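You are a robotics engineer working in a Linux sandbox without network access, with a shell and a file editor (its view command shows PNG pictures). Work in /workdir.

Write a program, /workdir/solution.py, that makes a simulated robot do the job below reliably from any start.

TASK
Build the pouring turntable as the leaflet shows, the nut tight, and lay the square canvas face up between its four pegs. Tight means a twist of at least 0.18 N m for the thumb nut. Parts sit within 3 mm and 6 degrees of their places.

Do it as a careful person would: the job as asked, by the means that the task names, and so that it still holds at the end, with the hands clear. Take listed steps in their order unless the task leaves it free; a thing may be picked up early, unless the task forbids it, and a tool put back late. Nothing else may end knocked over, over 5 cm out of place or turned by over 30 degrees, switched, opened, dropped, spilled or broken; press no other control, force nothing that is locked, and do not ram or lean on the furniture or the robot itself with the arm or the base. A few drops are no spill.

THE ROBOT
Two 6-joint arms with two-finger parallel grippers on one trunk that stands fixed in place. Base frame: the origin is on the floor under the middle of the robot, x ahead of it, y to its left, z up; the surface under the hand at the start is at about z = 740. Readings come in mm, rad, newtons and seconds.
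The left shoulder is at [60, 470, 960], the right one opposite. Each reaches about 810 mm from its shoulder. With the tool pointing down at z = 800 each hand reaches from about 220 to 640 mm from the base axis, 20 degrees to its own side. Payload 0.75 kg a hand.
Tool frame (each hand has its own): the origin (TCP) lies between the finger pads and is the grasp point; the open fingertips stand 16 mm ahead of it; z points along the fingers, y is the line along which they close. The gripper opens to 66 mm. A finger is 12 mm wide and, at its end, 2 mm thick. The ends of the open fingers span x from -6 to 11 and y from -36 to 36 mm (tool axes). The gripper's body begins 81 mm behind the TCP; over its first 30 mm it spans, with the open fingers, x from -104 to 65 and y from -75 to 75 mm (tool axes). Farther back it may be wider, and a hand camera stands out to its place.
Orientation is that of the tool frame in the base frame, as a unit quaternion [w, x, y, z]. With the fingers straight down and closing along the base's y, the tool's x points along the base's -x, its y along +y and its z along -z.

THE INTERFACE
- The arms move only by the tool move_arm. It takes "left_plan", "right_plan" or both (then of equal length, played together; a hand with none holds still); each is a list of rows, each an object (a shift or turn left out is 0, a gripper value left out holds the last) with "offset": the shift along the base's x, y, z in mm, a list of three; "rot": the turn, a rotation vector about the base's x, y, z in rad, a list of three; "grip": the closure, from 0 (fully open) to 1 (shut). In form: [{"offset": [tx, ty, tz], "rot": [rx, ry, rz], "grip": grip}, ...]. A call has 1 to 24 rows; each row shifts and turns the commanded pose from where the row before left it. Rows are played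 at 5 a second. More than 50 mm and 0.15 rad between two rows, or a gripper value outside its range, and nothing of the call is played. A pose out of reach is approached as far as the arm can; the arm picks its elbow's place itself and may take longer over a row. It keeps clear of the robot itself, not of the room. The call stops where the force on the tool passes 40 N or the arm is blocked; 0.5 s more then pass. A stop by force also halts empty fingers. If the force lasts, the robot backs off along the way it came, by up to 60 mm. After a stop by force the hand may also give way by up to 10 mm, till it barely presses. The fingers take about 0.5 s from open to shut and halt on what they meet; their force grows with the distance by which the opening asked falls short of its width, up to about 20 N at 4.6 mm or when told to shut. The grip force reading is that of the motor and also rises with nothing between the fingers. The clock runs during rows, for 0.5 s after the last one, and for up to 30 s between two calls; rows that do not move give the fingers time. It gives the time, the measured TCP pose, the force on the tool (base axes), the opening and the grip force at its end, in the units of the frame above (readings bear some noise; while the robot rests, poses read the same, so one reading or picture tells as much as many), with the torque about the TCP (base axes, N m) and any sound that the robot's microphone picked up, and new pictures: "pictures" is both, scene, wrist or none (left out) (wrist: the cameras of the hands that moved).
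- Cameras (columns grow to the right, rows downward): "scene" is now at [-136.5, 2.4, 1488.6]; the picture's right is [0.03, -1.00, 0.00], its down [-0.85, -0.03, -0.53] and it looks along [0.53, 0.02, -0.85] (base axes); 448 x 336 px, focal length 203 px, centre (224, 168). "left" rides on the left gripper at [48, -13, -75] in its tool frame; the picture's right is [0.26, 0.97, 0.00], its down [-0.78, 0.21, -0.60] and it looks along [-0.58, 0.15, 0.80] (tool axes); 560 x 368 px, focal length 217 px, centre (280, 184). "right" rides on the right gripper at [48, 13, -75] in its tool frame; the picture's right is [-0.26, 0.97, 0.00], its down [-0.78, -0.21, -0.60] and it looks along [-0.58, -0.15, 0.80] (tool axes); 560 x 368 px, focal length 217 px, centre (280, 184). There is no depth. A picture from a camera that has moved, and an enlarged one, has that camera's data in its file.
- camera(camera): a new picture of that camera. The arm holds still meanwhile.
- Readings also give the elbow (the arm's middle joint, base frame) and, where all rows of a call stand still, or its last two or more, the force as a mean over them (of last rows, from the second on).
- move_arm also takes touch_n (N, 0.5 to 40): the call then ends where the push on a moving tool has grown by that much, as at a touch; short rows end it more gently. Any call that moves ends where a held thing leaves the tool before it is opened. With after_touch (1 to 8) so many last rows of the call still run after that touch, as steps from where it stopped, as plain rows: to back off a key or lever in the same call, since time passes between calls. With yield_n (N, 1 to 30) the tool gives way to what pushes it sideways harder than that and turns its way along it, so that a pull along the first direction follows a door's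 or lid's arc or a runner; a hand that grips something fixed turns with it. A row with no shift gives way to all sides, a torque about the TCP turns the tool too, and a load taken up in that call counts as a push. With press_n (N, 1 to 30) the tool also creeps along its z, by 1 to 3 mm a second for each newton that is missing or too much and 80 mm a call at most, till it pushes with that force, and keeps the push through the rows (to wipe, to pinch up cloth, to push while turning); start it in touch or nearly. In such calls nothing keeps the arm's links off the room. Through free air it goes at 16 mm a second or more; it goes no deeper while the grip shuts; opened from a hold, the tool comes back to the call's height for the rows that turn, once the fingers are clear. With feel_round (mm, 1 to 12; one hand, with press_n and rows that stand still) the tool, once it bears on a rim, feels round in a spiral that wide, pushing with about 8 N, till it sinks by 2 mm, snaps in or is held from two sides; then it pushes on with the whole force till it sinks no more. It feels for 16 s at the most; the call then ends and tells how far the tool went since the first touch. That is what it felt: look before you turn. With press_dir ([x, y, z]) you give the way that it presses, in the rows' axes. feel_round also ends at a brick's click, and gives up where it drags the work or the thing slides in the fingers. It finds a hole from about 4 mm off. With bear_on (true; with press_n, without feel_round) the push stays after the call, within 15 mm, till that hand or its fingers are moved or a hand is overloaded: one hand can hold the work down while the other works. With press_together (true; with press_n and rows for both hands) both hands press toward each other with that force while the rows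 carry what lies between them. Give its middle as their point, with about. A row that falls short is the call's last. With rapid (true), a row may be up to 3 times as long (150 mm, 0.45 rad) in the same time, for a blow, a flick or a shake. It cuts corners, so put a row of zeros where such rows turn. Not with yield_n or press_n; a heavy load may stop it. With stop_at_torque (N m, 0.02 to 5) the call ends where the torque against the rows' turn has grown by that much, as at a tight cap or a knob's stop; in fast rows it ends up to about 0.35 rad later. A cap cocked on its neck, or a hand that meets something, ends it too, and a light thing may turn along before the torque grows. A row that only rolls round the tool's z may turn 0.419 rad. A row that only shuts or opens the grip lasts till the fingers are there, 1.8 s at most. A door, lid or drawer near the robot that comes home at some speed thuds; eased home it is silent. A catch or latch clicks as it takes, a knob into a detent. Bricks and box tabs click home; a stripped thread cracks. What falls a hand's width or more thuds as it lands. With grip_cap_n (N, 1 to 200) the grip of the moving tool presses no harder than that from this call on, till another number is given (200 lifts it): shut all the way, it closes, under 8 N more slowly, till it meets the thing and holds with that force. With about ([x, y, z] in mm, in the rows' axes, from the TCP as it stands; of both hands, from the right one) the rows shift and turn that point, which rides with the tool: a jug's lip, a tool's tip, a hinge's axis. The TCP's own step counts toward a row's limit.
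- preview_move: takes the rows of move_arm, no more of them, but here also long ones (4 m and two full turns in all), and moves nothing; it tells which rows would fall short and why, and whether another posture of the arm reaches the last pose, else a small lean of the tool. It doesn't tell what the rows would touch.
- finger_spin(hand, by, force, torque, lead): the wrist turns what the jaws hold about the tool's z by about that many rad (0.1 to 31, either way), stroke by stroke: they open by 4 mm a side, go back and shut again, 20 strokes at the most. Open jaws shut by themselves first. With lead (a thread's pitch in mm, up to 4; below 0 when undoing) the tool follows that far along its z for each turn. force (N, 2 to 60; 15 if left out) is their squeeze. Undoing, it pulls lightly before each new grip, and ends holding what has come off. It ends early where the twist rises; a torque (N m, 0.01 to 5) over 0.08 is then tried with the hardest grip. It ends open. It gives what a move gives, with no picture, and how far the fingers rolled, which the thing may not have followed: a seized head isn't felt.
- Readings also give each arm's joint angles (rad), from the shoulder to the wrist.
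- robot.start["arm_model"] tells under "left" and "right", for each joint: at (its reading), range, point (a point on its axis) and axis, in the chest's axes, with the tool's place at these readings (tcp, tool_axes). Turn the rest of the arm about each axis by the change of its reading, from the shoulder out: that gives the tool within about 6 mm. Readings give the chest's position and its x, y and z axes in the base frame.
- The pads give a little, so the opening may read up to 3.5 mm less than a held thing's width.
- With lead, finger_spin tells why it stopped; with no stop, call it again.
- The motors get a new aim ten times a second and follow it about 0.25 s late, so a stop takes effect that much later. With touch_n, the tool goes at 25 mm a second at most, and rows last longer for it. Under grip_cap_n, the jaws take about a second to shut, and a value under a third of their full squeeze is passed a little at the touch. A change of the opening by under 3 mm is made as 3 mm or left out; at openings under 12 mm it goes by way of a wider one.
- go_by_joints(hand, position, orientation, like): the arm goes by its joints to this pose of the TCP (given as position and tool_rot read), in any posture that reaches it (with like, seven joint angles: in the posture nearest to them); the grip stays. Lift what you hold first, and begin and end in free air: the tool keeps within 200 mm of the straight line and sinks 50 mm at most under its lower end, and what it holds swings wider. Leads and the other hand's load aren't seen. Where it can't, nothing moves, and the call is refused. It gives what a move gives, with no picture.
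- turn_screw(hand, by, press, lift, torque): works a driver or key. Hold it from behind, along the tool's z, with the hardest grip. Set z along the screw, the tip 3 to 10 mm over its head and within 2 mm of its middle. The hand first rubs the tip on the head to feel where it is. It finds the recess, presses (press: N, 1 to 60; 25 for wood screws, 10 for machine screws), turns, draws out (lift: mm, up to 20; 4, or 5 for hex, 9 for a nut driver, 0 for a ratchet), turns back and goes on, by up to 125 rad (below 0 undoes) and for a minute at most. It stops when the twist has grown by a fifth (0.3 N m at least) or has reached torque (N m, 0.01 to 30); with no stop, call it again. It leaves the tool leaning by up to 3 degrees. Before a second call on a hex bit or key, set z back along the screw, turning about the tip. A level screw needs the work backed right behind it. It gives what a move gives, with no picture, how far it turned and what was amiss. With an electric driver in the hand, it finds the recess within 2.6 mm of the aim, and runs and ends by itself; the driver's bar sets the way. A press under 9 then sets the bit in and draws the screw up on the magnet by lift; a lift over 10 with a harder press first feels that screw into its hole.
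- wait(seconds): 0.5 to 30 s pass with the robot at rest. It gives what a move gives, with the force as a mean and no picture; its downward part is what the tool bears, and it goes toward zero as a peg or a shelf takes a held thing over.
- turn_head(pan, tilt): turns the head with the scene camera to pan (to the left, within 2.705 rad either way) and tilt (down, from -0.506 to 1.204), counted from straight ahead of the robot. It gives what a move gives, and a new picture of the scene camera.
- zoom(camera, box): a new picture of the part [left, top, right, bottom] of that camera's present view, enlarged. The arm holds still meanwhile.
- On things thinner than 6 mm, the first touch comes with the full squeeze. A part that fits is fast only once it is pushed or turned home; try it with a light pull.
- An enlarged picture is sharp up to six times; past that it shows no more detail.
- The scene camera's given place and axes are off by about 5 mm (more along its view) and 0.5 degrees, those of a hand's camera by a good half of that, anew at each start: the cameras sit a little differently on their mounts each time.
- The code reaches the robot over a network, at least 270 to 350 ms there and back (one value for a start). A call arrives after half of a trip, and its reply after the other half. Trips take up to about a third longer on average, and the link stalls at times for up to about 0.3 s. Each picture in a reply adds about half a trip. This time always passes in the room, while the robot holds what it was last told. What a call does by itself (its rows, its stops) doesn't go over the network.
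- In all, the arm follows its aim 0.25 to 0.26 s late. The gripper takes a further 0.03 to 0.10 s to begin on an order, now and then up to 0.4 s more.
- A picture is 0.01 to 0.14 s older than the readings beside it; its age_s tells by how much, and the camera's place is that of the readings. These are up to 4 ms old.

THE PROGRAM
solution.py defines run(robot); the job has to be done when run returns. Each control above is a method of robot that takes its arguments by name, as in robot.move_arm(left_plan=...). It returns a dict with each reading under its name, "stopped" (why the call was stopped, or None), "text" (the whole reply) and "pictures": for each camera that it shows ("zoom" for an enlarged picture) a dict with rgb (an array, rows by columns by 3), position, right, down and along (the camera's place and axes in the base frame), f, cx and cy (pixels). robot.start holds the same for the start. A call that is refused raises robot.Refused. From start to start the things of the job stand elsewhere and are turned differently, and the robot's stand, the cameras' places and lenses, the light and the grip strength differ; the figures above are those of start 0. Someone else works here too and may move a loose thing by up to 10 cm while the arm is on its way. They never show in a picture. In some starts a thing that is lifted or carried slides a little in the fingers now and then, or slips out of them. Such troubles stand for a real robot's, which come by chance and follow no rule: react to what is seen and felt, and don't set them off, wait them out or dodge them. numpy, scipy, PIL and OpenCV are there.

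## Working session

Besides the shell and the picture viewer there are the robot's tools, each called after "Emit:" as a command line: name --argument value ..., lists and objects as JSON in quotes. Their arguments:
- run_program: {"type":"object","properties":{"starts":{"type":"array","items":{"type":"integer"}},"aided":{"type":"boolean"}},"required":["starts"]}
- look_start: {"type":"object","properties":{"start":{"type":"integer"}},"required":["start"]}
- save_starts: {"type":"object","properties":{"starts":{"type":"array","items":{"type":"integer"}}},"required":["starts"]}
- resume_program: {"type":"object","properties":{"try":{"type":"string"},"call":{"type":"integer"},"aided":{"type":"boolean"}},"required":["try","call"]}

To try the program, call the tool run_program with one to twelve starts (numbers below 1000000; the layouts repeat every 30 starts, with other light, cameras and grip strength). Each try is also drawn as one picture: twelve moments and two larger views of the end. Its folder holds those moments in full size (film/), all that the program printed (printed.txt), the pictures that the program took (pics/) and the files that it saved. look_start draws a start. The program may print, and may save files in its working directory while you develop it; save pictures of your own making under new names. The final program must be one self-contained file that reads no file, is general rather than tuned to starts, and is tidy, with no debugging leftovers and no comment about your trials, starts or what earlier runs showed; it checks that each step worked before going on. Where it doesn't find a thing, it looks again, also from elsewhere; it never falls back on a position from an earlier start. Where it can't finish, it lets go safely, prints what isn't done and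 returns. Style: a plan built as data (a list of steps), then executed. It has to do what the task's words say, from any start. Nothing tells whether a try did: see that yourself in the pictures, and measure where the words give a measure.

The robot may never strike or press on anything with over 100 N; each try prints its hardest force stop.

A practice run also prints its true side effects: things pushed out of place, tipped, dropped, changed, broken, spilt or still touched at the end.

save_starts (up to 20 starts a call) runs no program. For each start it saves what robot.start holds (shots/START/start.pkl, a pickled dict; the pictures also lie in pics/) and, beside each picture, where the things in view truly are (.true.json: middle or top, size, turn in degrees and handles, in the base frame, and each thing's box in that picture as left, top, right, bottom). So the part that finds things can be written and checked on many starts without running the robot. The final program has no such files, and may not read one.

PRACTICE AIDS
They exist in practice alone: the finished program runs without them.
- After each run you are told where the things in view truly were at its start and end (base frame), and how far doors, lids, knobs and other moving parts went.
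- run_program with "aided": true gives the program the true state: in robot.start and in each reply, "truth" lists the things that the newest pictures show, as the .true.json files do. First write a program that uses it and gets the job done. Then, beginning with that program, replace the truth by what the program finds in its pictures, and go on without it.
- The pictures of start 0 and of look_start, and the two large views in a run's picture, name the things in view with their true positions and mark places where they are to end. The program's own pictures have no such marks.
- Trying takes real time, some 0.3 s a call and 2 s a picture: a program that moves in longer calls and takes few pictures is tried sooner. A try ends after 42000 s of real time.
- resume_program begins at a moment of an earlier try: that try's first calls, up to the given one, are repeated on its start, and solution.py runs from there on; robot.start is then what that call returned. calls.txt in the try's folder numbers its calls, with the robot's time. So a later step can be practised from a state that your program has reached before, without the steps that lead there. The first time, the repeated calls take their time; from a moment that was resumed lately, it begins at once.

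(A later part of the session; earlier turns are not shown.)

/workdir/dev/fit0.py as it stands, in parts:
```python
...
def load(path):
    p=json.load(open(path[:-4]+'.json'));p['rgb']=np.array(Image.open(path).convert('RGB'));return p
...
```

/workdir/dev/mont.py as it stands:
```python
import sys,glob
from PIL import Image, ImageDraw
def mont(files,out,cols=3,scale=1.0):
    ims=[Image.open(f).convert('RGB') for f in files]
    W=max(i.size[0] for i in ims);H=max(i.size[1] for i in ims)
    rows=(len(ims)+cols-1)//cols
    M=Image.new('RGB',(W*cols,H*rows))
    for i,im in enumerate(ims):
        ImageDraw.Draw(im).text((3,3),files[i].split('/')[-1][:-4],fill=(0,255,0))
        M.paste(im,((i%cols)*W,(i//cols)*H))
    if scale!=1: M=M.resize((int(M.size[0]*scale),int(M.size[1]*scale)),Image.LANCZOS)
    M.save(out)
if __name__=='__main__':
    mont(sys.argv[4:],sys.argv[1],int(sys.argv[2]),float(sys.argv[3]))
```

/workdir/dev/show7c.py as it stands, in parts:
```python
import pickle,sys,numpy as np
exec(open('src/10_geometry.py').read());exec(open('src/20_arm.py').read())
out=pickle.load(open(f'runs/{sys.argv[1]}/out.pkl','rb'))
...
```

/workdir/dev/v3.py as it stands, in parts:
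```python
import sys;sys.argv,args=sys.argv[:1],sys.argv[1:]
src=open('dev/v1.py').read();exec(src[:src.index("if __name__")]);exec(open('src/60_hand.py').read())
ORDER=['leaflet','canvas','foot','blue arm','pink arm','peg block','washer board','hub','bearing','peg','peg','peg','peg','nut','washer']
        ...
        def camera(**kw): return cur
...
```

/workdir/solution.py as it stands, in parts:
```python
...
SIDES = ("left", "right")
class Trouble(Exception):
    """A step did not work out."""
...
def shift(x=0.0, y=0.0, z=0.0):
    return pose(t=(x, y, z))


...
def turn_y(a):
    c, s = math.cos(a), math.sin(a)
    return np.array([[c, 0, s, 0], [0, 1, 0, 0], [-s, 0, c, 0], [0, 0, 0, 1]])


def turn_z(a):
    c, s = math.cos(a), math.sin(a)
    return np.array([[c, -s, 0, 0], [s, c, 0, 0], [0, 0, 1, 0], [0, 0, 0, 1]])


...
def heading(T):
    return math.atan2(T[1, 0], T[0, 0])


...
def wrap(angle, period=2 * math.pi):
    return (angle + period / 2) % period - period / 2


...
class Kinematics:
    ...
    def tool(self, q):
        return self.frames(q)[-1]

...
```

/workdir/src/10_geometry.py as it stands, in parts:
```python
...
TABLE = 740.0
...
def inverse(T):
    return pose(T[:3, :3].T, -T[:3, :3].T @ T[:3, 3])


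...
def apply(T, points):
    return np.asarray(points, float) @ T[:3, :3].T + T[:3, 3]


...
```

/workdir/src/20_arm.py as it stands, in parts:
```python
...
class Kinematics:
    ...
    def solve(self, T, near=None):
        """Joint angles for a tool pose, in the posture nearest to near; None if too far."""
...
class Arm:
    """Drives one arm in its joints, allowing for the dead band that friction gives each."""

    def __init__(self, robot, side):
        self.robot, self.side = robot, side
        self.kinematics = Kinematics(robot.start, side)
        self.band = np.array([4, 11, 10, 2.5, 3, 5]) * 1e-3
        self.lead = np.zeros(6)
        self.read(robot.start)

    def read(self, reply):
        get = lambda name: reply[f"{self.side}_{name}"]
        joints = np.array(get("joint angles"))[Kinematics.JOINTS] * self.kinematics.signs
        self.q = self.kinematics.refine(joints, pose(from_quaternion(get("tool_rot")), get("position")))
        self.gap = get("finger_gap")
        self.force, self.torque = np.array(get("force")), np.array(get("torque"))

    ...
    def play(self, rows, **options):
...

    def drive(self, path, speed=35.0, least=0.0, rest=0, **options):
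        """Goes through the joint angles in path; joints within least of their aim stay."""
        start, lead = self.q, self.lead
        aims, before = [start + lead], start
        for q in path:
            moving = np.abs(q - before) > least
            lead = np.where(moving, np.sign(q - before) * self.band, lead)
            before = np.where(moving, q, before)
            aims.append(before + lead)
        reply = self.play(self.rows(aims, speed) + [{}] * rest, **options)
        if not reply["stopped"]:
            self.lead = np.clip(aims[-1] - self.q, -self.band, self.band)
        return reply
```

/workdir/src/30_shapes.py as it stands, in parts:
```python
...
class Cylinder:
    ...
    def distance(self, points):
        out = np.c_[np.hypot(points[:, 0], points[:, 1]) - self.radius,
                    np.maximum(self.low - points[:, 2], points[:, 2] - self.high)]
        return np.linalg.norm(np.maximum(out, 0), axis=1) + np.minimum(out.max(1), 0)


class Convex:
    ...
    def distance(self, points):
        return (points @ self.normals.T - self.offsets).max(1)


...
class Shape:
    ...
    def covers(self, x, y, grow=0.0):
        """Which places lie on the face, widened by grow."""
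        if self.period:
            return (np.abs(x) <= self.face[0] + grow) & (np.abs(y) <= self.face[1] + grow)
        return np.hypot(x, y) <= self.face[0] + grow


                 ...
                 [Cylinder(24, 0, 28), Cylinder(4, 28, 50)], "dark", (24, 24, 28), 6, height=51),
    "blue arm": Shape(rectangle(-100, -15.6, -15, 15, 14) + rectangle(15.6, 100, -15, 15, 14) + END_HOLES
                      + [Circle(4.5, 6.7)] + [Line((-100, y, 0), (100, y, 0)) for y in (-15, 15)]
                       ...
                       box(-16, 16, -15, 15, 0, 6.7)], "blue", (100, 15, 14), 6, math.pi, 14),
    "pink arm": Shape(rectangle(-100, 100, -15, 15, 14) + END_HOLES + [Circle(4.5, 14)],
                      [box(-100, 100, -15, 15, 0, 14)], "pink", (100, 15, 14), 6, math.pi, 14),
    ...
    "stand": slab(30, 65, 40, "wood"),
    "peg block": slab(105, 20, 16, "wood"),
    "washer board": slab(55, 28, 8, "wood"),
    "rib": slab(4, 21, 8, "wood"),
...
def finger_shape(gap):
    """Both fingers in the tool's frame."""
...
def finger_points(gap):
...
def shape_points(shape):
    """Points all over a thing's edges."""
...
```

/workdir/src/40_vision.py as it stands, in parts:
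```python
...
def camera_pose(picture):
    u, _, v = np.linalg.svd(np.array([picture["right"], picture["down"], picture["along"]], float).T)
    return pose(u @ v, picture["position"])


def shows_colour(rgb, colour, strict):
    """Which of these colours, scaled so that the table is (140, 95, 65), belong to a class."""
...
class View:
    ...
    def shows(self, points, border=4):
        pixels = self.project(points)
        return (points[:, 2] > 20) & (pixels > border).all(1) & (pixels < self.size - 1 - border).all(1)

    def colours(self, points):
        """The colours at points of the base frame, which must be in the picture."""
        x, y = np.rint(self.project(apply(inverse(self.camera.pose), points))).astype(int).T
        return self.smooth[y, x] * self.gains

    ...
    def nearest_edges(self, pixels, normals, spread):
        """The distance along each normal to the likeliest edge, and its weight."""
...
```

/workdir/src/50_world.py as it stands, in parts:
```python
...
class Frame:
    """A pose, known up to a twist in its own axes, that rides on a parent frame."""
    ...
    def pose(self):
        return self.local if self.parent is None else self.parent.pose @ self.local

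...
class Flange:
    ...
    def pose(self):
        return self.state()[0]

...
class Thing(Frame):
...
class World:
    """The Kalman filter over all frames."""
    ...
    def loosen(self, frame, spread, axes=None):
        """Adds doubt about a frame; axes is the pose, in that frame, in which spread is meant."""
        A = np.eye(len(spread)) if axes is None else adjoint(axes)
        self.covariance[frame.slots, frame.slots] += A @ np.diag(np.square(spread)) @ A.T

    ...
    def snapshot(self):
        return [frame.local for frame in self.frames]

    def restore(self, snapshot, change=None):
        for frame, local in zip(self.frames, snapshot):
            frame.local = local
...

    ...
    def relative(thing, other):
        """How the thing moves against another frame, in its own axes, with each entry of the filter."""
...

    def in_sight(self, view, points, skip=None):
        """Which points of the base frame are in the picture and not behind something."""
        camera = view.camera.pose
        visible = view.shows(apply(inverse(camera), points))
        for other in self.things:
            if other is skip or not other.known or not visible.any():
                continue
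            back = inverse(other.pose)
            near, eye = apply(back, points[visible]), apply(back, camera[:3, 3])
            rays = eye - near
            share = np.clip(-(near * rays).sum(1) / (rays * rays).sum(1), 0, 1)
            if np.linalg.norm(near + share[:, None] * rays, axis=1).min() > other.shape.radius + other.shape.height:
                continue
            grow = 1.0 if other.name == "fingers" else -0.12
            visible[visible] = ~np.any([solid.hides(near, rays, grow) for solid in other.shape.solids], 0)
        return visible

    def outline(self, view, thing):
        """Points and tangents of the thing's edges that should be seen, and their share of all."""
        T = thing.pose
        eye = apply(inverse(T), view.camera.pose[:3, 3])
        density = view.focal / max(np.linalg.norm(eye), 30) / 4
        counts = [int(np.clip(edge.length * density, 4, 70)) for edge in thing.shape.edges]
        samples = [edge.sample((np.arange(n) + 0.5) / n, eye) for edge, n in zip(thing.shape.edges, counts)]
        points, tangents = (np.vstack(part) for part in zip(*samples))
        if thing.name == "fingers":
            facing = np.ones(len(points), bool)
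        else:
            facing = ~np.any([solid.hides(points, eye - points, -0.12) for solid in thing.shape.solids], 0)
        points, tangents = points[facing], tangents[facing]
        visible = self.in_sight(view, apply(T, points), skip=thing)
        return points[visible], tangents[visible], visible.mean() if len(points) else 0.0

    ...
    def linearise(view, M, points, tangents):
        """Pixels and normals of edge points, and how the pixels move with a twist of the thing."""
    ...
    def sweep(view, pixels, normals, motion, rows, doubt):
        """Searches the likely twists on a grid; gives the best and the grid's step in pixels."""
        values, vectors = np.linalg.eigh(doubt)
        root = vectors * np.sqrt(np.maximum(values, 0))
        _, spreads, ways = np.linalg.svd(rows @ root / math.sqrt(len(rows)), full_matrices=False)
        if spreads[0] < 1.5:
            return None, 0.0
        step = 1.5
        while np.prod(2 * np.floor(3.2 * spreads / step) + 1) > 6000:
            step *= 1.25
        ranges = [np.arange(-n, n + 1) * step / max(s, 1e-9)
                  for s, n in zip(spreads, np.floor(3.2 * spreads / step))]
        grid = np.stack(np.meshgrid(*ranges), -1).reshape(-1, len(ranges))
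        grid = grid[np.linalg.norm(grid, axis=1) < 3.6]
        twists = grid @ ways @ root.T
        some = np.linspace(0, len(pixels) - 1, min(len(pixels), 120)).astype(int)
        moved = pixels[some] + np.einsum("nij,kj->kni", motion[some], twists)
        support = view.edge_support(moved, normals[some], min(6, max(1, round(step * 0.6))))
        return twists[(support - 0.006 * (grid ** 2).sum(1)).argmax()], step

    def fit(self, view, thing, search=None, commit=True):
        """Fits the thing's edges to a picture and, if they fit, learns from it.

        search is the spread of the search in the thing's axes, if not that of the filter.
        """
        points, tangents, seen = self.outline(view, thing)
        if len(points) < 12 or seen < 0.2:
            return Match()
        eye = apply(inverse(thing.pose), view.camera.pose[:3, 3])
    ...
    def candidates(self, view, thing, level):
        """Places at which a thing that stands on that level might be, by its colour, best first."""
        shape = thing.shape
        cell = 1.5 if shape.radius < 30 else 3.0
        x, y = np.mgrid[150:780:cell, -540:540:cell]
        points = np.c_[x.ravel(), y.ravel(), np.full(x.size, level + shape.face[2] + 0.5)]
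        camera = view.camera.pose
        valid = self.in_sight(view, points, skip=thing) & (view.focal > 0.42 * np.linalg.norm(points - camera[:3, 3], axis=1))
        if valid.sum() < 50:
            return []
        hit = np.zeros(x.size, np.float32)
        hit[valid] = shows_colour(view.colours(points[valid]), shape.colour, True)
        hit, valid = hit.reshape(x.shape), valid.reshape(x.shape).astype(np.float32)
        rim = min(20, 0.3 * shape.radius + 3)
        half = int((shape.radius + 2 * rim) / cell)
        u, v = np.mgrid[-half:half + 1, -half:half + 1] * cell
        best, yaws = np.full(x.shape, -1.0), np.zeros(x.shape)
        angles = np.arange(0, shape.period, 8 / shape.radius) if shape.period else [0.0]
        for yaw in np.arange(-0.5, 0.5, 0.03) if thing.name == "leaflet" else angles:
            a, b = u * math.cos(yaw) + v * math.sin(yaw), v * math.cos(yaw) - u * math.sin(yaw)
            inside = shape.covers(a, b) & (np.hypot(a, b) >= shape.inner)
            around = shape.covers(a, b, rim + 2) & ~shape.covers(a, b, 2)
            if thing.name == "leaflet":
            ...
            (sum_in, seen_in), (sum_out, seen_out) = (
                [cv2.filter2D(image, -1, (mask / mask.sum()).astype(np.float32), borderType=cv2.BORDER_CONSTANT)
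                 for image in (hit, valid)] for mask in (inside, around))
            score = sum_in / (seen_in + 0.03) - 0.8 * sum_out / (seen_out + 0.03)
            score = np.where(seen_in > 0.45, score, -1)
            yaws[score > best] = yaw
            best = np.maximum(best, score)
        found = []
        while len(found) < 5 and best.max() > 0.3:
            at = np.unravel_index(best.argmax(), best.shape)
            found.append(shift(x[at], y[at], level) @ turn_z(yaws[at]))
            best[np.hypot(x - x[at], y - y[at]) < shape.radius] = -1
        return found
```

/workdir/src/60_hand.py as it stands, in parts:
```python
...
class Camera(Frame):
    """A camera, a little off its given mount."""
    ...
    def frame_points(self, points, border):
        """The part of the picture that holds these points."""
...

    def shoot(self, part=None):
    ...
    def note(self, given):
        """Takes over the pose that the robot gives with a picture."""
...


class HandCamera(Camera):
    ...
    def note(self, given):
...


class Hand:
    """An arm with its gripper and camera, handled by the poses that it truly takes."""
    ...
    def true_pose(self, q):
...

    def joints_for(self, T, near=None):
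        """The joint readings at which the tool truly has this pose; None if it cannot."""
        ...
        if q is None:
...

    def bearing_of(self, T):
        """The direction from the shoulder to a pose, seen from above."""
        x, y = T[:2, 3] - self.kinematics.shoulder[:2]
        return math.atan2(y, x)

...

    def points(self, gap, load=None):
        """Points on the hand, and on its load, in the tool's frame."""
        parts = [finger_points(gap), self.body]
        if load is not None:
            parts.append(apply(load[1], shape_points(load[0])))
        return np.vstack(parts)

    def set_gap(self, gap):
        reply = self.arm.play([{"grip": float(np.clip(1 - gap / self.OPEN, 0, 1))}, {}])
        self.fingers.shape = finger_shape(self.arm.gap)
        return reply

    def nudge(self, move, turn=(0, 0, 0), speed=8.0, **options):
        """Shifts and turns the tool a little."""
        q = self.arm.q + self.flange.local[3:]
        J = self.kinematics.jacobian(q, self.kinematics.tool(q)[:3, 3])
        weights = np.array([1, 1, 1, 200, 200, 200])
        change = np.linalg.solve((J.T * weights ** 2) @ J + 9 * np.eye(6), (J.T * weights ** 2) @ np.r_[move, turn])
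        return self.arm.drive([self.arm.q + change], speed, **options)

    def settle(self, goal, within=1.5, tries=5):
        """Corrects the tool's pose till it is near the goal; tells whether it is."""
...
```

View /workdir/pics/m.png

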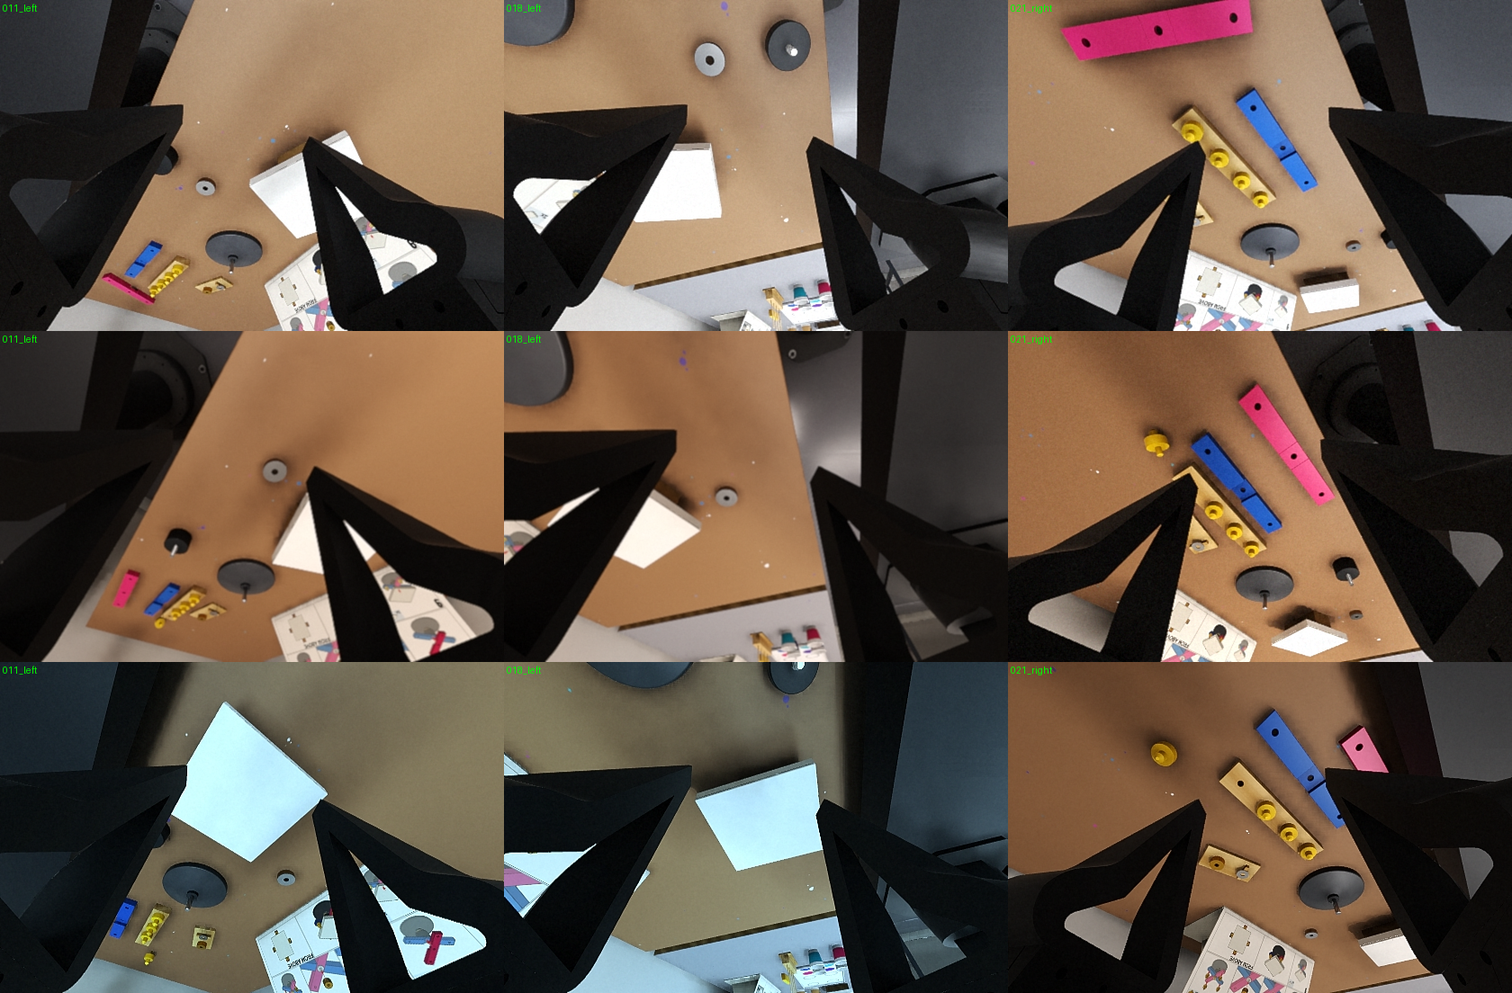

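```bash
cd /workdir; python3 - <<'E'
import re
def sub(f,a,b):
    s=open(f).read();assert s.count(a)==1,(f,a,s.count(a));open(f,'w').write(s.replace(a,b))
f='src/20_arm.py'
s=open(f).read()
s=s[:s.index("    def drive(")]+'''    def drive(self, path, speed=35.0, rest=0, **options):
        """Goes through the joint angles in path."""
        before, lead = self.q, self.lead
        aims = [before + lead]
        for q in path:
            lead = np.where(np.abs(q - before) > self.BAND / 6, np.sign(q - before) * self.BAND, lead)
            aims.append(q + lead)
            before = q
        reply = self.play(self.rows(aims, speed) + [{}] * rest, **options)
        if not reply["stopped"]:
            self.lead = np.clip(aims[-1] - self.q, -self.BAND, self.BAND)
        return reply

'''
s=s.replace('''        self.band = np.array([4, 11, 10, 2.5, 3, 5]) * 1e-3
''','').replace('''gives each."""

''','''gives each."""

    BAND = np.array([4, 11, 7, 0, 0, 0]) * 1e-3

''')
open(f,'w').write(s)

f='src/50_world.py'
sub(f,"def in_sight(self, view, points, skip=None):","def in_sight(self, view, points, skip=()):")
sub(f,"if other is skip or not other.known","if other in skip or not other.known")
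sub(f,"apply(T, points), skip=thing)","apply(T, points), skip=[thing])")
sub(f,'''        if spreads[0] < 1.5:
''','''        spreads, ways = spreads[:6], ways[:6]
        if spreads[0] < 1.5:
''')
sub(f,"min(len(pixels), 120)","min(len(pixels), 200)")
sub(f,'''    def fit(self, view''','''    def align(self, view, things):
        """Finds roughly how a camera stands, from all these things at once."""
        for _ in range(3):
            parts = []
            for thing in things:
                points, tangents, _ = self.outline(view, thing)
                if len(points) >= 8:
                    M, H = inverse(view.camera.pose) @ thing.pose, self.relative(thing, view.camera)
                    pixels, normals, motion, rows = self.linearise(view, M, points, tangents)
                    parts.append((pixels, normals, motion @ H, rows @ H))
            if len(parts) < 3:
                return
            pixels, normals, motion, rows = map(np.concatenate, zip(*parts))
            P = self.covariance
            if ((rows @ P) * rows).sum(1).mean() < 4 ** 2:
                return
            change, step = self.sweep(view, pixels, normals, motion, rows, P)
            information = rows.T @ rows / len(rows) / (0.7 * step) ** 2
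            self.restore(self.snapshot(), change)
            P = np.linalg.solve(np.eye(len(P)) + P @ information, P)
            self.covariance = (P + P.T) / 2

    def fit(self, view''')
s=open(f).read()
a=s.index("        x, y = np.mgrid[150:780");b=s.index("        hit = np.zeros(x.size")
s=s[:a]+'''        x, y = np.mgrid[150:798:cell, -552:552:cell]
        points = np.stack([x, y, np.full(x.shape, level + shape.face[2] + 0.5)], -1)
        eye, stride = view.camera.pose[:3, 3], round(6 / cell)
        some = points[stride // 2::stride, stride // 2::stride]
        rays = some.reshape(-1, 3) - eye
        supports = [other for other in self.things if other.shape.colour == "wood"]
        valid = self.in_sight(view, eye + rays * (TABLE - eye[2]) / rays[:, 2:], skip=supports + [thing])
        valid &= view.focal > 0.42 * np.linalg.norm(rays, axis=1)
        valid = np.kron(valid.reshape(some.shape[:2]), np.ones((stride, stride), bool)).ravel()
        points = points.reshape(-1, 3)
        valid[valid] = view.shows(apply(inverse(view.camera.pose), points[valid]))
        if valid.sum() < 50:
            return []
'''+s[b:]
s=s.replace('''hit[valid] = shows_colour(view.colours(points[valid]), shape.colour, True)
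''','''hit[valid] = shows_colour(view.colours(points[valid]), shape.colour, True)
        if hit.sum() * cell ** 2 < 0.5 * shape.face[0] * shape.face[1]:
            return []
''').replace("while len(found) < 5 and","while len(found) < 4 and")
open(f,'w').write(s)
E
python3 - <<'E'
import pickle,numpy as np
s=pickle.load(open('/workdir/shots/0/start.pkl','rb'));print(np.array(s['arm_model']['left']['range']).round(2).tolist(),np.array(s['arm_model']['right']['range']).round(2).tolist());print(s.keys())
E
cat shots/0/pics/000_scene.true.json | head -c 900
```

```text
[[-3.05, 3.05], [-1.82, 1.22], [0.0, 0.0], [0.03, 3.11], [-3.05, 3.05], [-1.83, 2.2], [-3.05, 3.05]] [[-3.05, 3.05], [-1.82, 1.22], [0.0, 0.0], [0.03, 3.11], [-3.05, 3.05], [-1.83, 2.2], [-3.05, 3.05]]
dict_keys(['stopped', 'text', 'clock', 'left_position', 'left_tool_rot', 'left_force', 'left_torque', 'left_finger_gap', 'left_grip_force', 'left_joint angles', 'left_elbow', 'right_position', 'right_tool_rot', 'right_force', 'right_torque', 'right_finger_gap', 'right_grip_force', 'right_joint angles', 'right_elbow', 'chest position', 'chest axes', 'head pan, tilt', 'pictures', 'arm_model'])
{"time_s": 0.0, "things": [{"name": "spindle foot", "centre": [435.0, 88.0, 771.0], "size": [140.0, 140.0, 62.0], "yaw": 36.0, "tilt": 0, "foot_top_z": [740.0, 802.0], "box": [193, 132, 224, 158]}, {"name": "thrust bearing", "centre": [267.0, 98.0, 745.0], "size": [35.0, 35.0, 11.0], "yaw": -167.0, "tilt": 0, "foot_top_z": [740.0, 751.0], "box": [199, 172, 208, 181]}, {"name": "turntable hub", "centre": [245.0, 301.0, 765.0], "size": [48.0, 48.0, 51.0], "yaw": -17.0, "tilt": 0, "foot_top_z": [740.0, 791.0], "box": [146, 172, 160, 185]}, {"name": "blue cross arm", "centre": [273.0, -108.0, 747.0], "size": [200.0, 30.0, 14.0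], "yaw": 87.0, "tilt": 0, "foot_top_z": [740.0, 754.0], "box": [229, 171, 278, 182]}, {"name": "steel washer", "centre": [459.0, -136.0, 757.0], "size": [24.0, 24.0, 2.0], "yaw": -75.0, "tilt": 0, "foot_top_z": [756.0, 758.0]}, {"name": "canvas peg", "centre": [363.0, 
```

```bash
cd /workdir; python3 - <<'E'
def sub(f,a,b):
    s=open(f).read();assert s.count(a)==1,(f,a,s.count(a));open(f,'w').write(s.replace(a,b))
f='src/60_hand.py'
sub(f,'''    def bearing_of(self, T):''','''    def joints_toward(self, T, near):
        """As joints_for, but drawn in toward the shoulder as far as is needed."""
        inward = -turn_z(self.bearing_of(T))[:3, 0]
        for pull in range(0, 200, 10):
            q = self.joints_for(pose(t=pull * inward) @ T, near)
            if q is not None:
                return q
        return None

    def bearing_of(self, T):''')
s=open(f).read()
a=s.index("    def points(self, gap");b=s.index("    def set_gap")
s=s[:a]+'''    def cloud(self, gap, load=None):
        """Points on the hand and its load in the tool's frame, each with the room that it needs."""
        points = np.vstack([finger_points(gap), self.body])
        margins = np.minimum(1.2 + 0.07 * (16 - points[:, 2]), 10)
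        if load is not None:
            carried = apply(load.local, shape_points(load.shape))
            points, margins = np.vstack([points, carried]), np.r_[margins, np.full(len(carried), 2.0)]
        return points, margins

'''+s[b:]
open(f,'w').write(s)
E
cat > src/70_bench.py <<'E'
# ---------------------------------------------------------------- the bench

PAD = np.array([1.8, 0.0, 12.0])    # the middle of the pads' gripping part, in the tool's frame

# The things in the order in which they are sought, each with what it may stand on, and how high.
STOCK = [("canvas", [(None, 40)]), ("foot", [(None, 0)]), ("leaflet", [(None, 0)]),
         ("blue arm", [(None, 0)]), ("pink arm", [(None, 0)]),
         ("peg block", [(None, 0)]), ("washer board", [(None, 0)]),
         ("hub", [(None, 0), ("foot", 10)]), ("bearing", [(None, 0), ("foot", 10)]),
         *[("peg", [("peg block", 4), (None, 0), ("foot", 10)])] * 4,
         ("nut", [("washer board", 8), (None, 0), ("foot", 10)]),
         ("washer", [("washer board", 16), (None, 0), ("foot", 10)])]


def tool_pose(point, yaw=0.0, lean=0.0):
    """The tool with its pads at a point, turned by yaw and leaning about its closing axis."""
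    return pose(t=point) @ turn_z(yaw) @ turn_y(math.pi + lean) @ pose(t=-PAD)


class Room:
    """The things as obstacles, where they are now."""

    def __init__(self, world, skip=()):
        self.things = [(thing, thing.pose, inverse(thing.pose)) for thing in world.things
                       if thing.known and thing.name != "fingers" and thing not in skip]

    def distances(self, points, within=60.0):
        """From each point to the nearest thing, up to within."""
        least = np.full(len(points), within)
        for thing, T, back in self.things:
            near = ((points - T[:3, 3]) ** 2).sum(1) < (math.hypot(thing.shape.radius, thing.shape.height) + within) ** 2
            if near.any():
                local = apply(back, points[near])
                least[near] = np.min([least[near]] + [solid.distance(local) for solid in thing.shape.solids], 0)
        return least

    def clearance(self, hand, q, cloud):
        """The room that a hand has to spare at these joint angles."""
        points, margins = cloud
        true = apply(hand.true_pose(q), points)
        spare = np.minimum(self.distances(true, 40.0), true[:, 2] - TABLE) - margins
        as_read = apply(hand.kinematics.tool(q), points) - (0, 0, TABLE)
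        return min(spare.min(), SHAPES["deck"].solids[0].distance(as_read).min())


class Bench:
    """Keeps track of all that stands on the table, and moves the hands among it."""

    def __init__(self, robot):
        self.robot, self.world = robot, World()
        self.left, self.right = self.hands = [Hand(self.world, robot, side) for side in SIDES]
        head = Frame(self.world, None, np.eye(4), np.zeros(6))
        self.scene = Camera(self.world, robot, "scene", head, np.eye(4), [4, 4, 7, 0.009, 0.009, 0.009])
        self.stock = {Thing(self.world, name, SHAPES[name]): levels for name, levels in STOCK}
        self.deck, self.stand, self.rib = (Thing(self.world, name, SHAPES[name]) for name in ("deck", "stand", "rib"))
        self.world.put(self.deck, None, shift(z=TABLE), np.zeros(6))
        self.calibrated = False

    def __getitem__(self, name):
        return self.all(name)[0]

    def all(self, name):
        return [thing for thing in self.stock if thing.name == name]

    def missing(self):
        return [thing for thing in self.stock if not thing.known and thing.name != "leaflet"]

    # ------------------------------------------------------------ seeing

    def look(self, hand, *wanted, close_up=False):
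        """Takes a picture with a hand's camera; tells whether all wanted things were made out."""
        part = None
        if close_up:
            points = np.vstack([apply(thing.pose, shape_points(thing.shape)) for thing in wanted])
            part = hand.camera.frame_points(points, 30)
        self.view = hand.camera.shoot(part)
        self.world.fit(self.view, hand.fingers)
        self.matches = self.study(self.view, wanted)
        return all(self.matches.get(thing) for thing in wanted)

    def study(self, view, wanted=()):
        """Fits the known things to a picture, the wanted ones last and with a wider search if need be."""
        eye = view.camera.pose[:3, 3]
        size = {thing: view.focal * min(thing.shape.radius, 50) / np.linalg.norm(thing.pose[:3, 3] - eye)
                for thing in self.stock if thing.known and thing.name != "leaflet"}
        self.world.align(view, [thing for thing in size if size[thing] > 5])
        others = sorted((thing for thing in size if size[thing] > 9 and thing not in wanted), key=size.get, reverse=True)
        matches = {thing: self.world.fit(view, thing) for thing in others}
        for thing in wanted:
            matches[thing] = self.world.fit(view, thing) or self.refit(view, thing)
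        return matches

    def refit(self, view, thing):
        """Fits a thing that may have been knocked a little, or have slid in the fingers."""
        before = self.world.covariance.copy()
        if any(thing is hand.held for hand in self.hands):
            self.world.loosen(thing, [3, 0.3, 3, 0.02, 0.15, 0.03], inverse(thing.local) @ pose(t=PAD))
        else:
            self.world.loosen(thing, [5, 5, 1, 0.01, 0.01, 0.1 * bool(thing.shape.period)])
        match = self.world.fit(view, thing)
        if match.score < 0.42:
            match.good = False
        if not match:
            self.world.covariance = before
        return match

    def place_at(self, thing, T):
        self.world.put(thing, None, T, [25, 25, 0.4, 0.003, 0.003, 0.08 * bool(thing.shape.period)])

    def discover(self, views, thing):
        """Seeks a thing all over these pictures, and takes the place that fits best."""
        search, best = [3, 3, 0, 0, 0, 0.04 * bool(thing.shape.period)], (0.4, None, None)
        for name, level in self.stock[thing]:
            support = self[name] if name else None
            if best[0] > 0.55 or (support and not support.known):
                continue
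            room = Room(self.world, [thing, support, self.rib, self.stand])
            for view in views:
                thing.known = False
                for T in self.world.candidates(view, thing, TABLE + level):
                    if support and not support.shape.covers(*apply(inverse(support.pose), T[:3, 3])[:2]):
                        continue
                    if room.distances(apply(T, shape_points(thing.shape))).min() < -5 and thing.name != "leaflet":
                        continue
                    self.place_at(thing, T)
                    match = self.world.fit(view, thing, search, commit=False)
                    if match and match.score * match.seen > best[0]:
                        best = (match.score * match.seen, view, T)
        thing.known = False
        if best[1]:
            self.place_at(thing, best[2])
            self.world.fit(best[1], thing, search)
            for view in views:
                if view is not best[1]:
                    self.world.fit(view, thing)
            self.add_support(thing)

    def add_support(self, thing):
        """Notes the stand under the canvas and the rib under the washer, which are hard to see."""
        x, y, z = thing.pose[:3, 3]
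        if thing.name == "canvas":
            yaw = math.pi / 2 + wrap(heading(thing.pose), math.pi / 2)
            self.world.put(self.stand, None, shift(x, y, TABLE) @ turn_z(yaw), np.zeros(6))
        if thing.name == "washer" and z > TABLE + 12:
            self.world.put(self.rib, None, shift(x, y, z - 8) @ turn_z(heading(self["washer board"].pose)), np.zeros(6))

    def survey(self):
        """Looks over the whole table, with the hands' cameras too while something is missing."""
        for hand in self.hands:
            self.park(hand)
        self.scene.note(camera_pose(self.robot.turn_head(pan=0, tilt=1.0)["pictures"]["scene"]))
        parts = [self.scene.frame_points([(x, y + aside, TABLE) for x in (210, 720) for aside in (-170, 170)], 0)
                 for y in (300, 0, -300)]
        views = [self.scene.shoot(part) for part in parts]
        studies = [self.study(view) for view in views]
        for thing in self.stock:
            matches = [study[thing] for study in studies if thing in study]
            if thing.parent is None and not any(matches) and any(match.seen > 0.7 for match in matches):
                thing.known = False
        for thing in self.stock:
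            if not thing.known:
                self.discover(views, thing)
        for hand in self.hands:
            for x, y, yaw, lean, gap in LOOKOUTS:
                if self.missing() or (not self.calibrated and gap):
                    self.look_out(hand, tool_pose((x, y * hand.sign, 920), yaw * hand.sign, lean), gap or hand.OPEN)
            self.park(hand)
        self.calibrated = True

    def look_out(self, hand, T, gap):
        if hand.joints_for(T) is not None:
            self.travel(hand, T, gap)
            self.look(hand)
            for thing in self.missing():
                self.discover([self.view], thing)

    # ------------------------------------------------------------ moving

    def travel(self, hand, goal, gap=None):
        """Takes a hand to a pose through free air, no higher than is needed."""
        here, start = hand.tool.pose, hand.arm.q
        end = hand.joints_for(goal, start)
        if end is None:
            raise Trouble(f"the {hand.side} hand does not reach there")
        room = Room(self.world, [other.held for other in self.hands])
        cloud = hand.cloud(max(hand.arm.gap, gap or 0), hand.held)
        enough = min(12, *(room.clearance(hand, q, cloud) - 1 for q in (start, end)))
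        routes = []
        for rise in (0, 25, 50, 80, 120, 170):
            top = max(here[2, 3], goal[2, 3]) + rise
            up, over = (hand.joints_toward(shift(z=top - T[2, 3]) @ T, q) for T, q in ((here, start), (goal, end)))
            if up is not None and over is not None:
                way = [q for a, b in itertools.pairwise([start, up, over, end])
                       for q in np.linspace(a, b, 2 + int(np.abs(b - a).max() / 0.04))[1:]]
                routes.append((min(enough, *(room.clearance(hand, q, cloud) for q in way)), -rise, [up, over, end]))
                if routes[-1][0] >= enough:
                    break
        spare, _, (up, over, end) = max(routes, key=lambda route: route[:2], default=(-99, 0, [None] * 3))
        if spare < min(enough, 0) - 2:
            raise Trouble(f"no free way for the {hand.side} hand")
        hand.follow([up, up, over, over, end], gap=gap)

    def park(self, hand):
        goal = tool_pose((330, 450 * hand.sign, 970))
        if np.linalg.norm(hand.tool.pose[:3, 3] - goal[:3, 3]) > 50:
            self.travel(hand, goal)


# Where the left hand looks from (mirrored for the right): x, y, yaw, lean, and for the first three,
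# which calibrate the arm, the opening of the fingers.
LOOKOUTS = [(330, 300, -1.1, 0.0, 66), (330, 180, 0.0, 0.45, 35), (340, 200, 0.9, -0.2, 15),
            (330, 20, 0.0, 0.45, 0), (330, 380, 0.0, 0.45, 0), (450, 300, math.pi / 2, 0.3, 0),
            (450, 150, math.pi / 2, 0.3, 0), (450, 150, -math.pi / 2, 0.3, 0)]


E
python3 - <<'E'
def sub(f,a,b):
    s=open(f).read();assert s.count(a)==1,(f,a,s.count(a));open(f,'w').write(s.replace(a,b))
f='/workdir/src/60_hand.py'
s=open(f).read()
a=s.index("    def set_gap");b=s.index("    def nudge")
s=s[:a]+'''    def set_gap(self, gap):
        if abs(gap - self.arm.gap) > 1:
            self.arm.play([{"grip": float(np.clip(1 - gap / self.OPEN, 0, 1))}, {}])
            self.fingers.shape = finger_shape(self.arm.gap)

    def follow(self, path, speed=35.0, gap=None):
        """Goes through these joint angles, and makes sure that nothing stopped it."""
        if gap is not None:
            self.set_gap(gap)
        stopped = self.arm.drive(path, speed)["stopped"]
        if stopped:
            raise Trouble(f"the {self.side} hand was stopped: {stopped}")

'''+s[b:]
s=s.replace("return self.arm.drive([self.arm.q + change], speed, **options)","self.follow([self.arm.q + change], speed)").replace("speed=8.0, **options","speed=8.0")
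open(f,'w').write(s)
E
cat > dev/rec.py <<'E'

# ---- development recorder
import pickle as _pickle, time as _time
np.set_printoptions(linewidth=200,suppress=True,precision=2)
LOG=[]
def dlog(*a): LOG.append(' '.join(str(x) for x in a))
NAMES={'spindle foot':'foot','square blank canvas':'canvas','blue cross arm':'blue arm','pink cross arm':'pink arm','peg block':'peg block','washer board':'washer board','turntable hub':'hub','thrust bearing':'bearing','canvas peg':'peg','steel washer':'washer','thumb nut':'nut','canvas stand block':'stand'}
class Rec:
    def __init__(s,robot):
        s._r=robot; s.start=robot.start; s.Refused=robot.Refused; s.log=[('start',{},robot.start)]; s.truth=[]; s.pics=0
        global REC; REC=s
    def __getattr__(s,name):
        def f(**kw):
            r=getattr(s._r,name)(**kw)
            if r.get('pictures'): s.truth=r.get('truth') or []; s.pics+=1
            s.log.append((name,kw,{k:(v if k!='pictures' else {c:{a:b for a,b in p.items() if a!='rgb'} for c,p in v.items()}) for k,v in r.items()}))
            if r.get('stopped'): dlog(f'#{len(s.log)-1} STOPPED',r['stopped'])
            return r
        return f
    def save(s):
        _pickle.dump(s.log,open('log.pkl','wb'));open('log.txt','w').write('\n'.join(LOG)+'\n')
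def _err(th):
    tr=REC.truth
    if isinstance(tr,dict): tr=tr.get('things',[])
    c=apply(th.pose,[0,0,th.shape.height/2])
    d=[c-np.array(t['centre']) for t in tr if NAMES.get(t['name'])==th.name]
    if not d: return ''
    return '(%.1f,%.1f,%.1f)'%tuple(min(d,key=np.linalg.norm))
_study=Bench.study
def study(self,view,wanted=()):
    m=_study(self,view,wanted)
    dlog(f'#{len(REC.log)-1} pic{REC.pics} {view.camera.name}:',', '.join(f"{'*' if t in wanted else ''}{t.name}{'' if x else '!'} {x.score:.2f}/{x.surprise:.1f}{_err(t) if t in wanted or t.name=='foot' else ''}" for t,x in m.items() if t in wanted or (x.seen and (not x or x.surprise>3 or t.name=='foot'))))
    if OVERLAY: overlay(self.world,view,f'ov{REC.pics:03d}.jpg')
    return m
Bench.study=study
_discover=Bench.discover
def discover(self,views,thing):
    _discover(self,views,thing)
    dlog('  discover',thing.name,thing.pose[:3,3].round() if thing.known else None,_err(thing) if thing.known else '')
Bench.discover=discover
OVERLAY=True
def overlay(w,view,file):
    im=view.rgb.astype(np.uint8).copy()
    for t in w.things:
        if not t.known or not t.shape.edges: continue
        P,T,seen=w.outline(view,t)
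        if len(P)<2: continue
        u,n,_,_=w.linearise(view,inverse(view.camera.pose)@t.pose,P,T);d,ww=view.nearest_edges(u,n,1.2)
        for a,b in zip(u,ww): cv2.circle(im,(int(round(a[0])),int(round(a[1]))),0,(0,255,0) if b>.25 else (255,0,0),-1)
    cv2.imwrite(file,im[...,::-1],[cv2.IMWRITE_JPEG_QUALITY,95,cv2.IMWRITE_JPEG_SAMPLING_FACTOR,cv2.IMWRITE_JPEG_SAMPLING_FACTOR_444])
E
cat > dev/ex9.py <<'E'
def run(robot):
    robot=Rec(robot);t0=_time.process_time()
    try:
        b=Bench(robot);b.survey()
        print('missing',[t.name for t in b.missing()],'cpu %.0f'%(_time.process_time()-t0))
        for t in b.stock: dlog('final',t.name,t.pose[:3,3].round(1) if t.known else None,round(math.degrees(heading(t.pose))))
        for h in b.hands: dlog(h.side,h.flange.local[:3],np.degrees(h.flange.local[3:]))
    finally: robot.save()
E
cat src/*.py dev/rec.py dev/ex9.py > solution.py; python3 -c "import ast;ast.parse(open('/workdir/solution.py').read())"
```

```text
(no output)
```

Emit:
run_program --starts '[10,18]' --aided true

```text
start 10: the program ran to its end; ended at 66 s after 24 calls; force stops 0; side effects: none; picture: runs/017_start10/film.png
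truly, at the start (base frame, mm): spindle foot middle [516.0, 2.0, 771.0], turned -48.0 degrees; thrust bearing middle [381.0, 270.0, 745.0], turned -156.0 degrees; turntable hub middle [328.0, 35.0, 765.0], turned -145.0 degrees; blue cross arm middle [393.0, -247.0, 747.0], turned -91.0 degrees; pink cross arm middle [297.0, -256.0, 747.0], turned -86.0 degrees; steel washer middle [539.0, -196.0, 757.0], turned -101.0 degrees; canvas peg middle [452.0, -139.0, 763.0], turned -92.0 degrees; canvas peg middle [450.0, -194.0, 763.0], turned -92.0 degrees; canvas peg middle [448.0, -249.0, 763.0], turned -92.0 degrees; canvas peg middle [441.0, -377.0, 754.0], turned -16.0 degrees; square blank canvas middle [523.0, 239.0, 788.0], turned -69.0 degrees; thumb nut middle [529.0, -250.0, 753.0], turned -101.0 degrees; peg block middle [449.0, -222.0, 748.0], turned -92.0 degrees; canvas stand block middle [523.0, 239.0, 760.0], turned -69.0 degrees; washer board middle [534.0, -225.0, 748.0], turned -101.0 degrees
truly, at the end (base frame, mm): spindle foot middle [516.0, 2.0, 771.0], turned -48.0 degrees; thrust bearing middle [381.0, 270.0, 745.0], turned -156.0 degrees; turntable hub middle [328.0, 35.0, 765.0], turned -145.0 degrees; blue cross arm middle [393.0, -247.0, 747.0], turned -91.0 degrees; pink cross arm middle [297.0, -256.0, 747.0], turned -86.0 degrees; steel washer middle [539.0, -196.0, 757.0], turned -101.0 degrees; canvas peg middle [452.0, -139.0, 763.0], turned -92.0 degrees; canvas peg middle [450.0, -194.0, 763.0], turned -92.0 degrees; canvas peg middle [448.0, -249.0, 763.0], turned -92.0 degrees; canvas peg middle [441.0, -377.0, 754.0], turned -16.0 degrees; square blank canvas middle [523.0, 239.0, 788.0], turned -69.0 degrees; thumb nut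 middle [529.0, -250.0, 753.0], turned -101.0 degrees; peg block middle [449.0, -222.0, 748.0], turned -92.0 degrees; canvas stand block middle [523.0, 239.0, 760.0], turned -69.0 degrees; washer board middle [534.0, -225.0, 748.0], turned -101.0 degrees
missing [] cpu 11

start 18: the program ran to its end; ended at 94 s after 35 calls; force stops 0; side effects: none; picture: runs/017_start18/film.png
truly, at the start (base frame, mm): spindle foot middle [371.0, 11.0, 771.0], turned -172.0 degrees; thrust bearing middle [501.0, 161.0, 745.0], turned -133.0 degrees; turntable hub middle [244.0, 105.0, 765.0], turned -113.0 degrees; blue cross arm middle [281.0, -245.0, 747.0], turned -86.0 degrees; pink cross arm middle [205.0, -166.0, 747.0], turned -85.0 degrees; steel washer middle [484.0, -154.0, 757.0], turned -67.0 degrees; canvas peg middle [349.0, -137.0, 763.0], turned -85.0 degrees; canvas peg middle [354.0, -192.0, 763.0], turned -85.0 degrees; canvas peg middle [359.0, -247.0, 763.0], turned -85.0 degrees; canvas peg middle [415.0, -392.0, 759.0], turned -105.0 degrees; square blank canvas middle [320.0, 269.0, 788.0], turned -91.0 degrees; thumb nut middle [505.0, -205.0, 753.0], turned -67.0 degrees; peg block middle [356.0, -219.0, 748.0], turned -85.0 degrees; washer board middle [496.0, -182.0, 748.0], turned -67.0 degrees; canvas stand block middle [320.0, 269.0, 760.0], turned -91.0 degrees; leaflet middle [692.0, 134.0, 873.0], turned -87.0 degrees
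truly, at the end (base frame, mm): spindle foot middle [371.0, 11.0, 771.0], turned -172.0 degrees; thrust bearing middle [501.0, 161.0, 745.0], turned -133.0 degrees; turntable hub middle [244.0, 105.0, 765.0], turned -113.0 degrees; blue cross arm middle [281.0, -245.0, 747.0], turned -86.0 degrees; pink cross arm middle [205.0, -166.0, 747.0], turned -85.0 degrees; steel washer middle [484.0, -154.0, 757.0], turned -67.0 degrees; canvas peg middle [349.0, -137.0, 763.0], turned -85.0 degrees; canvas peg middle [354.0, -192.0, 763.0], turned -85.0 degrees; canvas peg middle [359.0, -247.0, 763.0], turned -85.0 degrees; canvas peg middle [415.0, -392.0, 759.0], turned -105.0 degrees; square blank canvas middle [320.0, 269.0, 788.0], turned -91.0 degrees; thumb nut middle [505.0, -205.0, 753.0], turned -67.0 degrees; canvas stand block middle [320.0, 269.0, 760.0], turned -91.0 degrees; peg block middle [356.0, -219.0, 748.0], turned -85.0 degrees; washer board middle [496.0, -182.0, 748.0], turned -67.0 degrees
missing [] cpu 10
```

```bash
cd /workdir; cut -c1-260 runs/017_start10/log.txt; echo; grep -v discover runs/017_start18/log.txt | cut -c1-260; ls runs/017_start10 | tr '\n' ' '
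```

```text
#6 pic4 scene: 
#6 pic4 scene: 
#6 pic4 scene: 
  discover canvas [528. 226. 780.] (5.4,-12.9,0.5)
  discover foot [522. -10. 740.] (5.6,-11.6,-0.0)
  discover leaflet None 
  discover blue arm [ 395. -257.  740.] (1.9,-9.5,0.0)
  discover pink arm [ 297. -264.  740.] (0.2,-7.8,0.0)
  discover peg block [ 449. -231.  740.] (-0.5,-8.5,0.0)
  discover washer board [ 532. -234.  740.] (-1.5,-9.0,-4.0)
  discover hub [323.  27. 740.] (-4.8,-7.9,0.5)
  discover bearing [383. 262. 740.] (2.0,-7.6,0.5)
  discover peg [ 451. -147.  744.] (-0.9,-8.3,-0.0)
  discover peg [ 447. -257.  744.] (-0.9,-8.4,-0.0)
  discover peg [ 449. -202.  744.] (-0.8,-8.1,-0.0)
  discover peg [ 436. -381.  740.] (-4.5,-4.4,5.0)
  discover nut [ 527. -258.  748.] (-1.5,-8.2,0.5)
  discover washer [ 537. -204.  756.] (-1.6,-7.9,0.0)
#8 pic5 left: foot 0.71/0.9(-2.6,-6.7,0.2)
#11 pic6 left: 
#14 pic7 left: 
#17 pic8 right: foot 0.74/0.9(-3.7,-4.9,0.3)
#20 pic9 right: hub! 0.27/1.2
#23 pic10 right: 
final canvas [520.5 233.5 779.9] 20
final foot [512.7  -3.1 740.3] 0
final leaflet None 0
final blue arm [ 389.6 -251.9  739.9] 89
final pink arm [ 292.9 -260.5  740.1] 94
final peg block [ 445.1 -227.   740.1] 88
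final washer board [ 529.3 -230.5  739.9] 79
final hub [321.9  29.7 739.8] 0
final bearing [378.5 265.8 740.1] 0
final peg [ 448.3 -144.5  744. ] 0
final peg [ 444.3 -254.5  744. ] 0
final peg [ 446.4 -199.5  744. ] 0
final peg [ 435.1 -379.1  739.9] 0
final nut [ 524.8 -255.4  748. ] 0
final washer [ 534.6 -201.   756. ] 0
left [ 2.48  1.55 -3.4 ] [-0.36 -0.42 -0.69 -1.48  1.89  0.58]
right [-1.21 -2.06  0.75] [ 0.29 -0.06  0.24 -2.06  0.62 -0.93]

#5 pic4 scene: 
#5 pic4 scene: 
#5 pic4 scene: 
#7 pic5 left: foot 0.64/0.7(-3.7,-3.4,0.1)
#10 pic6 left: foot 0.55/0.6(-5.3,-2.6,0.2)
#13 pic7 left: 
#16 pic8 left: foot 0.63/0.6(-5.8,-1.8,0.3)
#18 pic9 left: 
#20 pic10 left: 
#22 pic11 left: foot 0.53/1.4(-5.7,-1.8,0.4)
#25 pic12 left: foot 0.57/0.7(-5.6,-2.1,0.5)
#28 pic13 right: foot 0.69/0.9(-4.6,-1.7,0.5), pink arm! 0.28/0.3
#31 pic14 right: foot 0.54/0.7(-3.8,-1.1,0.5)
#34 pic15 right: 
final canvas [315.2 268.8 780.1] 89
final foot [367.2   9.8 740.5] 0
final leaflet None -29
final blue arm [ 277.2 -247.1  740. ] 94
final pink arm [792.  174.5 740.1] 143
final peg block [ 352.5 -221.6  740. ] 95
final washer board [ 491.8 -183.5  739.8] 113
final hub [239.2 103.9 739.7] 0
final bearing [496.7 160.2 740. ] 0
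final peg [ 344.9 -138.9  744. ] 0
final peg [ 355. -249.  744.] 0
final peg [ 350.1 -194.1  743.9] 0
final peg [ 411.6 -394.6  740. ] 0
final nut [ 501.7 -206.8  748. ] 0
final washer [ 480.6 -156.1  756. ] 0
left [ 5.06 -0.03 -0.17] [ 0.48 -0.41  0.31 -0.97  2.8   0.48]
right [-3.72 -0.68  0.46] [ 0.2   0.05  0.06 -1.42  0.26  1.79]
calls.txt film film.png log.pkl log.txt ov004.jpg ov005.jpg ov006.jpg ov007.jpg ov008.jpg ov009.jpg ov010.jpg pics printed.txt solution.py 
```

```bash
cd /workdir; python3 dev/mont.py pics/m.png 3 0.85 runs/017_start18/ov0{04,05,06,07,11,12,13,14,15}.jpg
```

```text
(no output)
```

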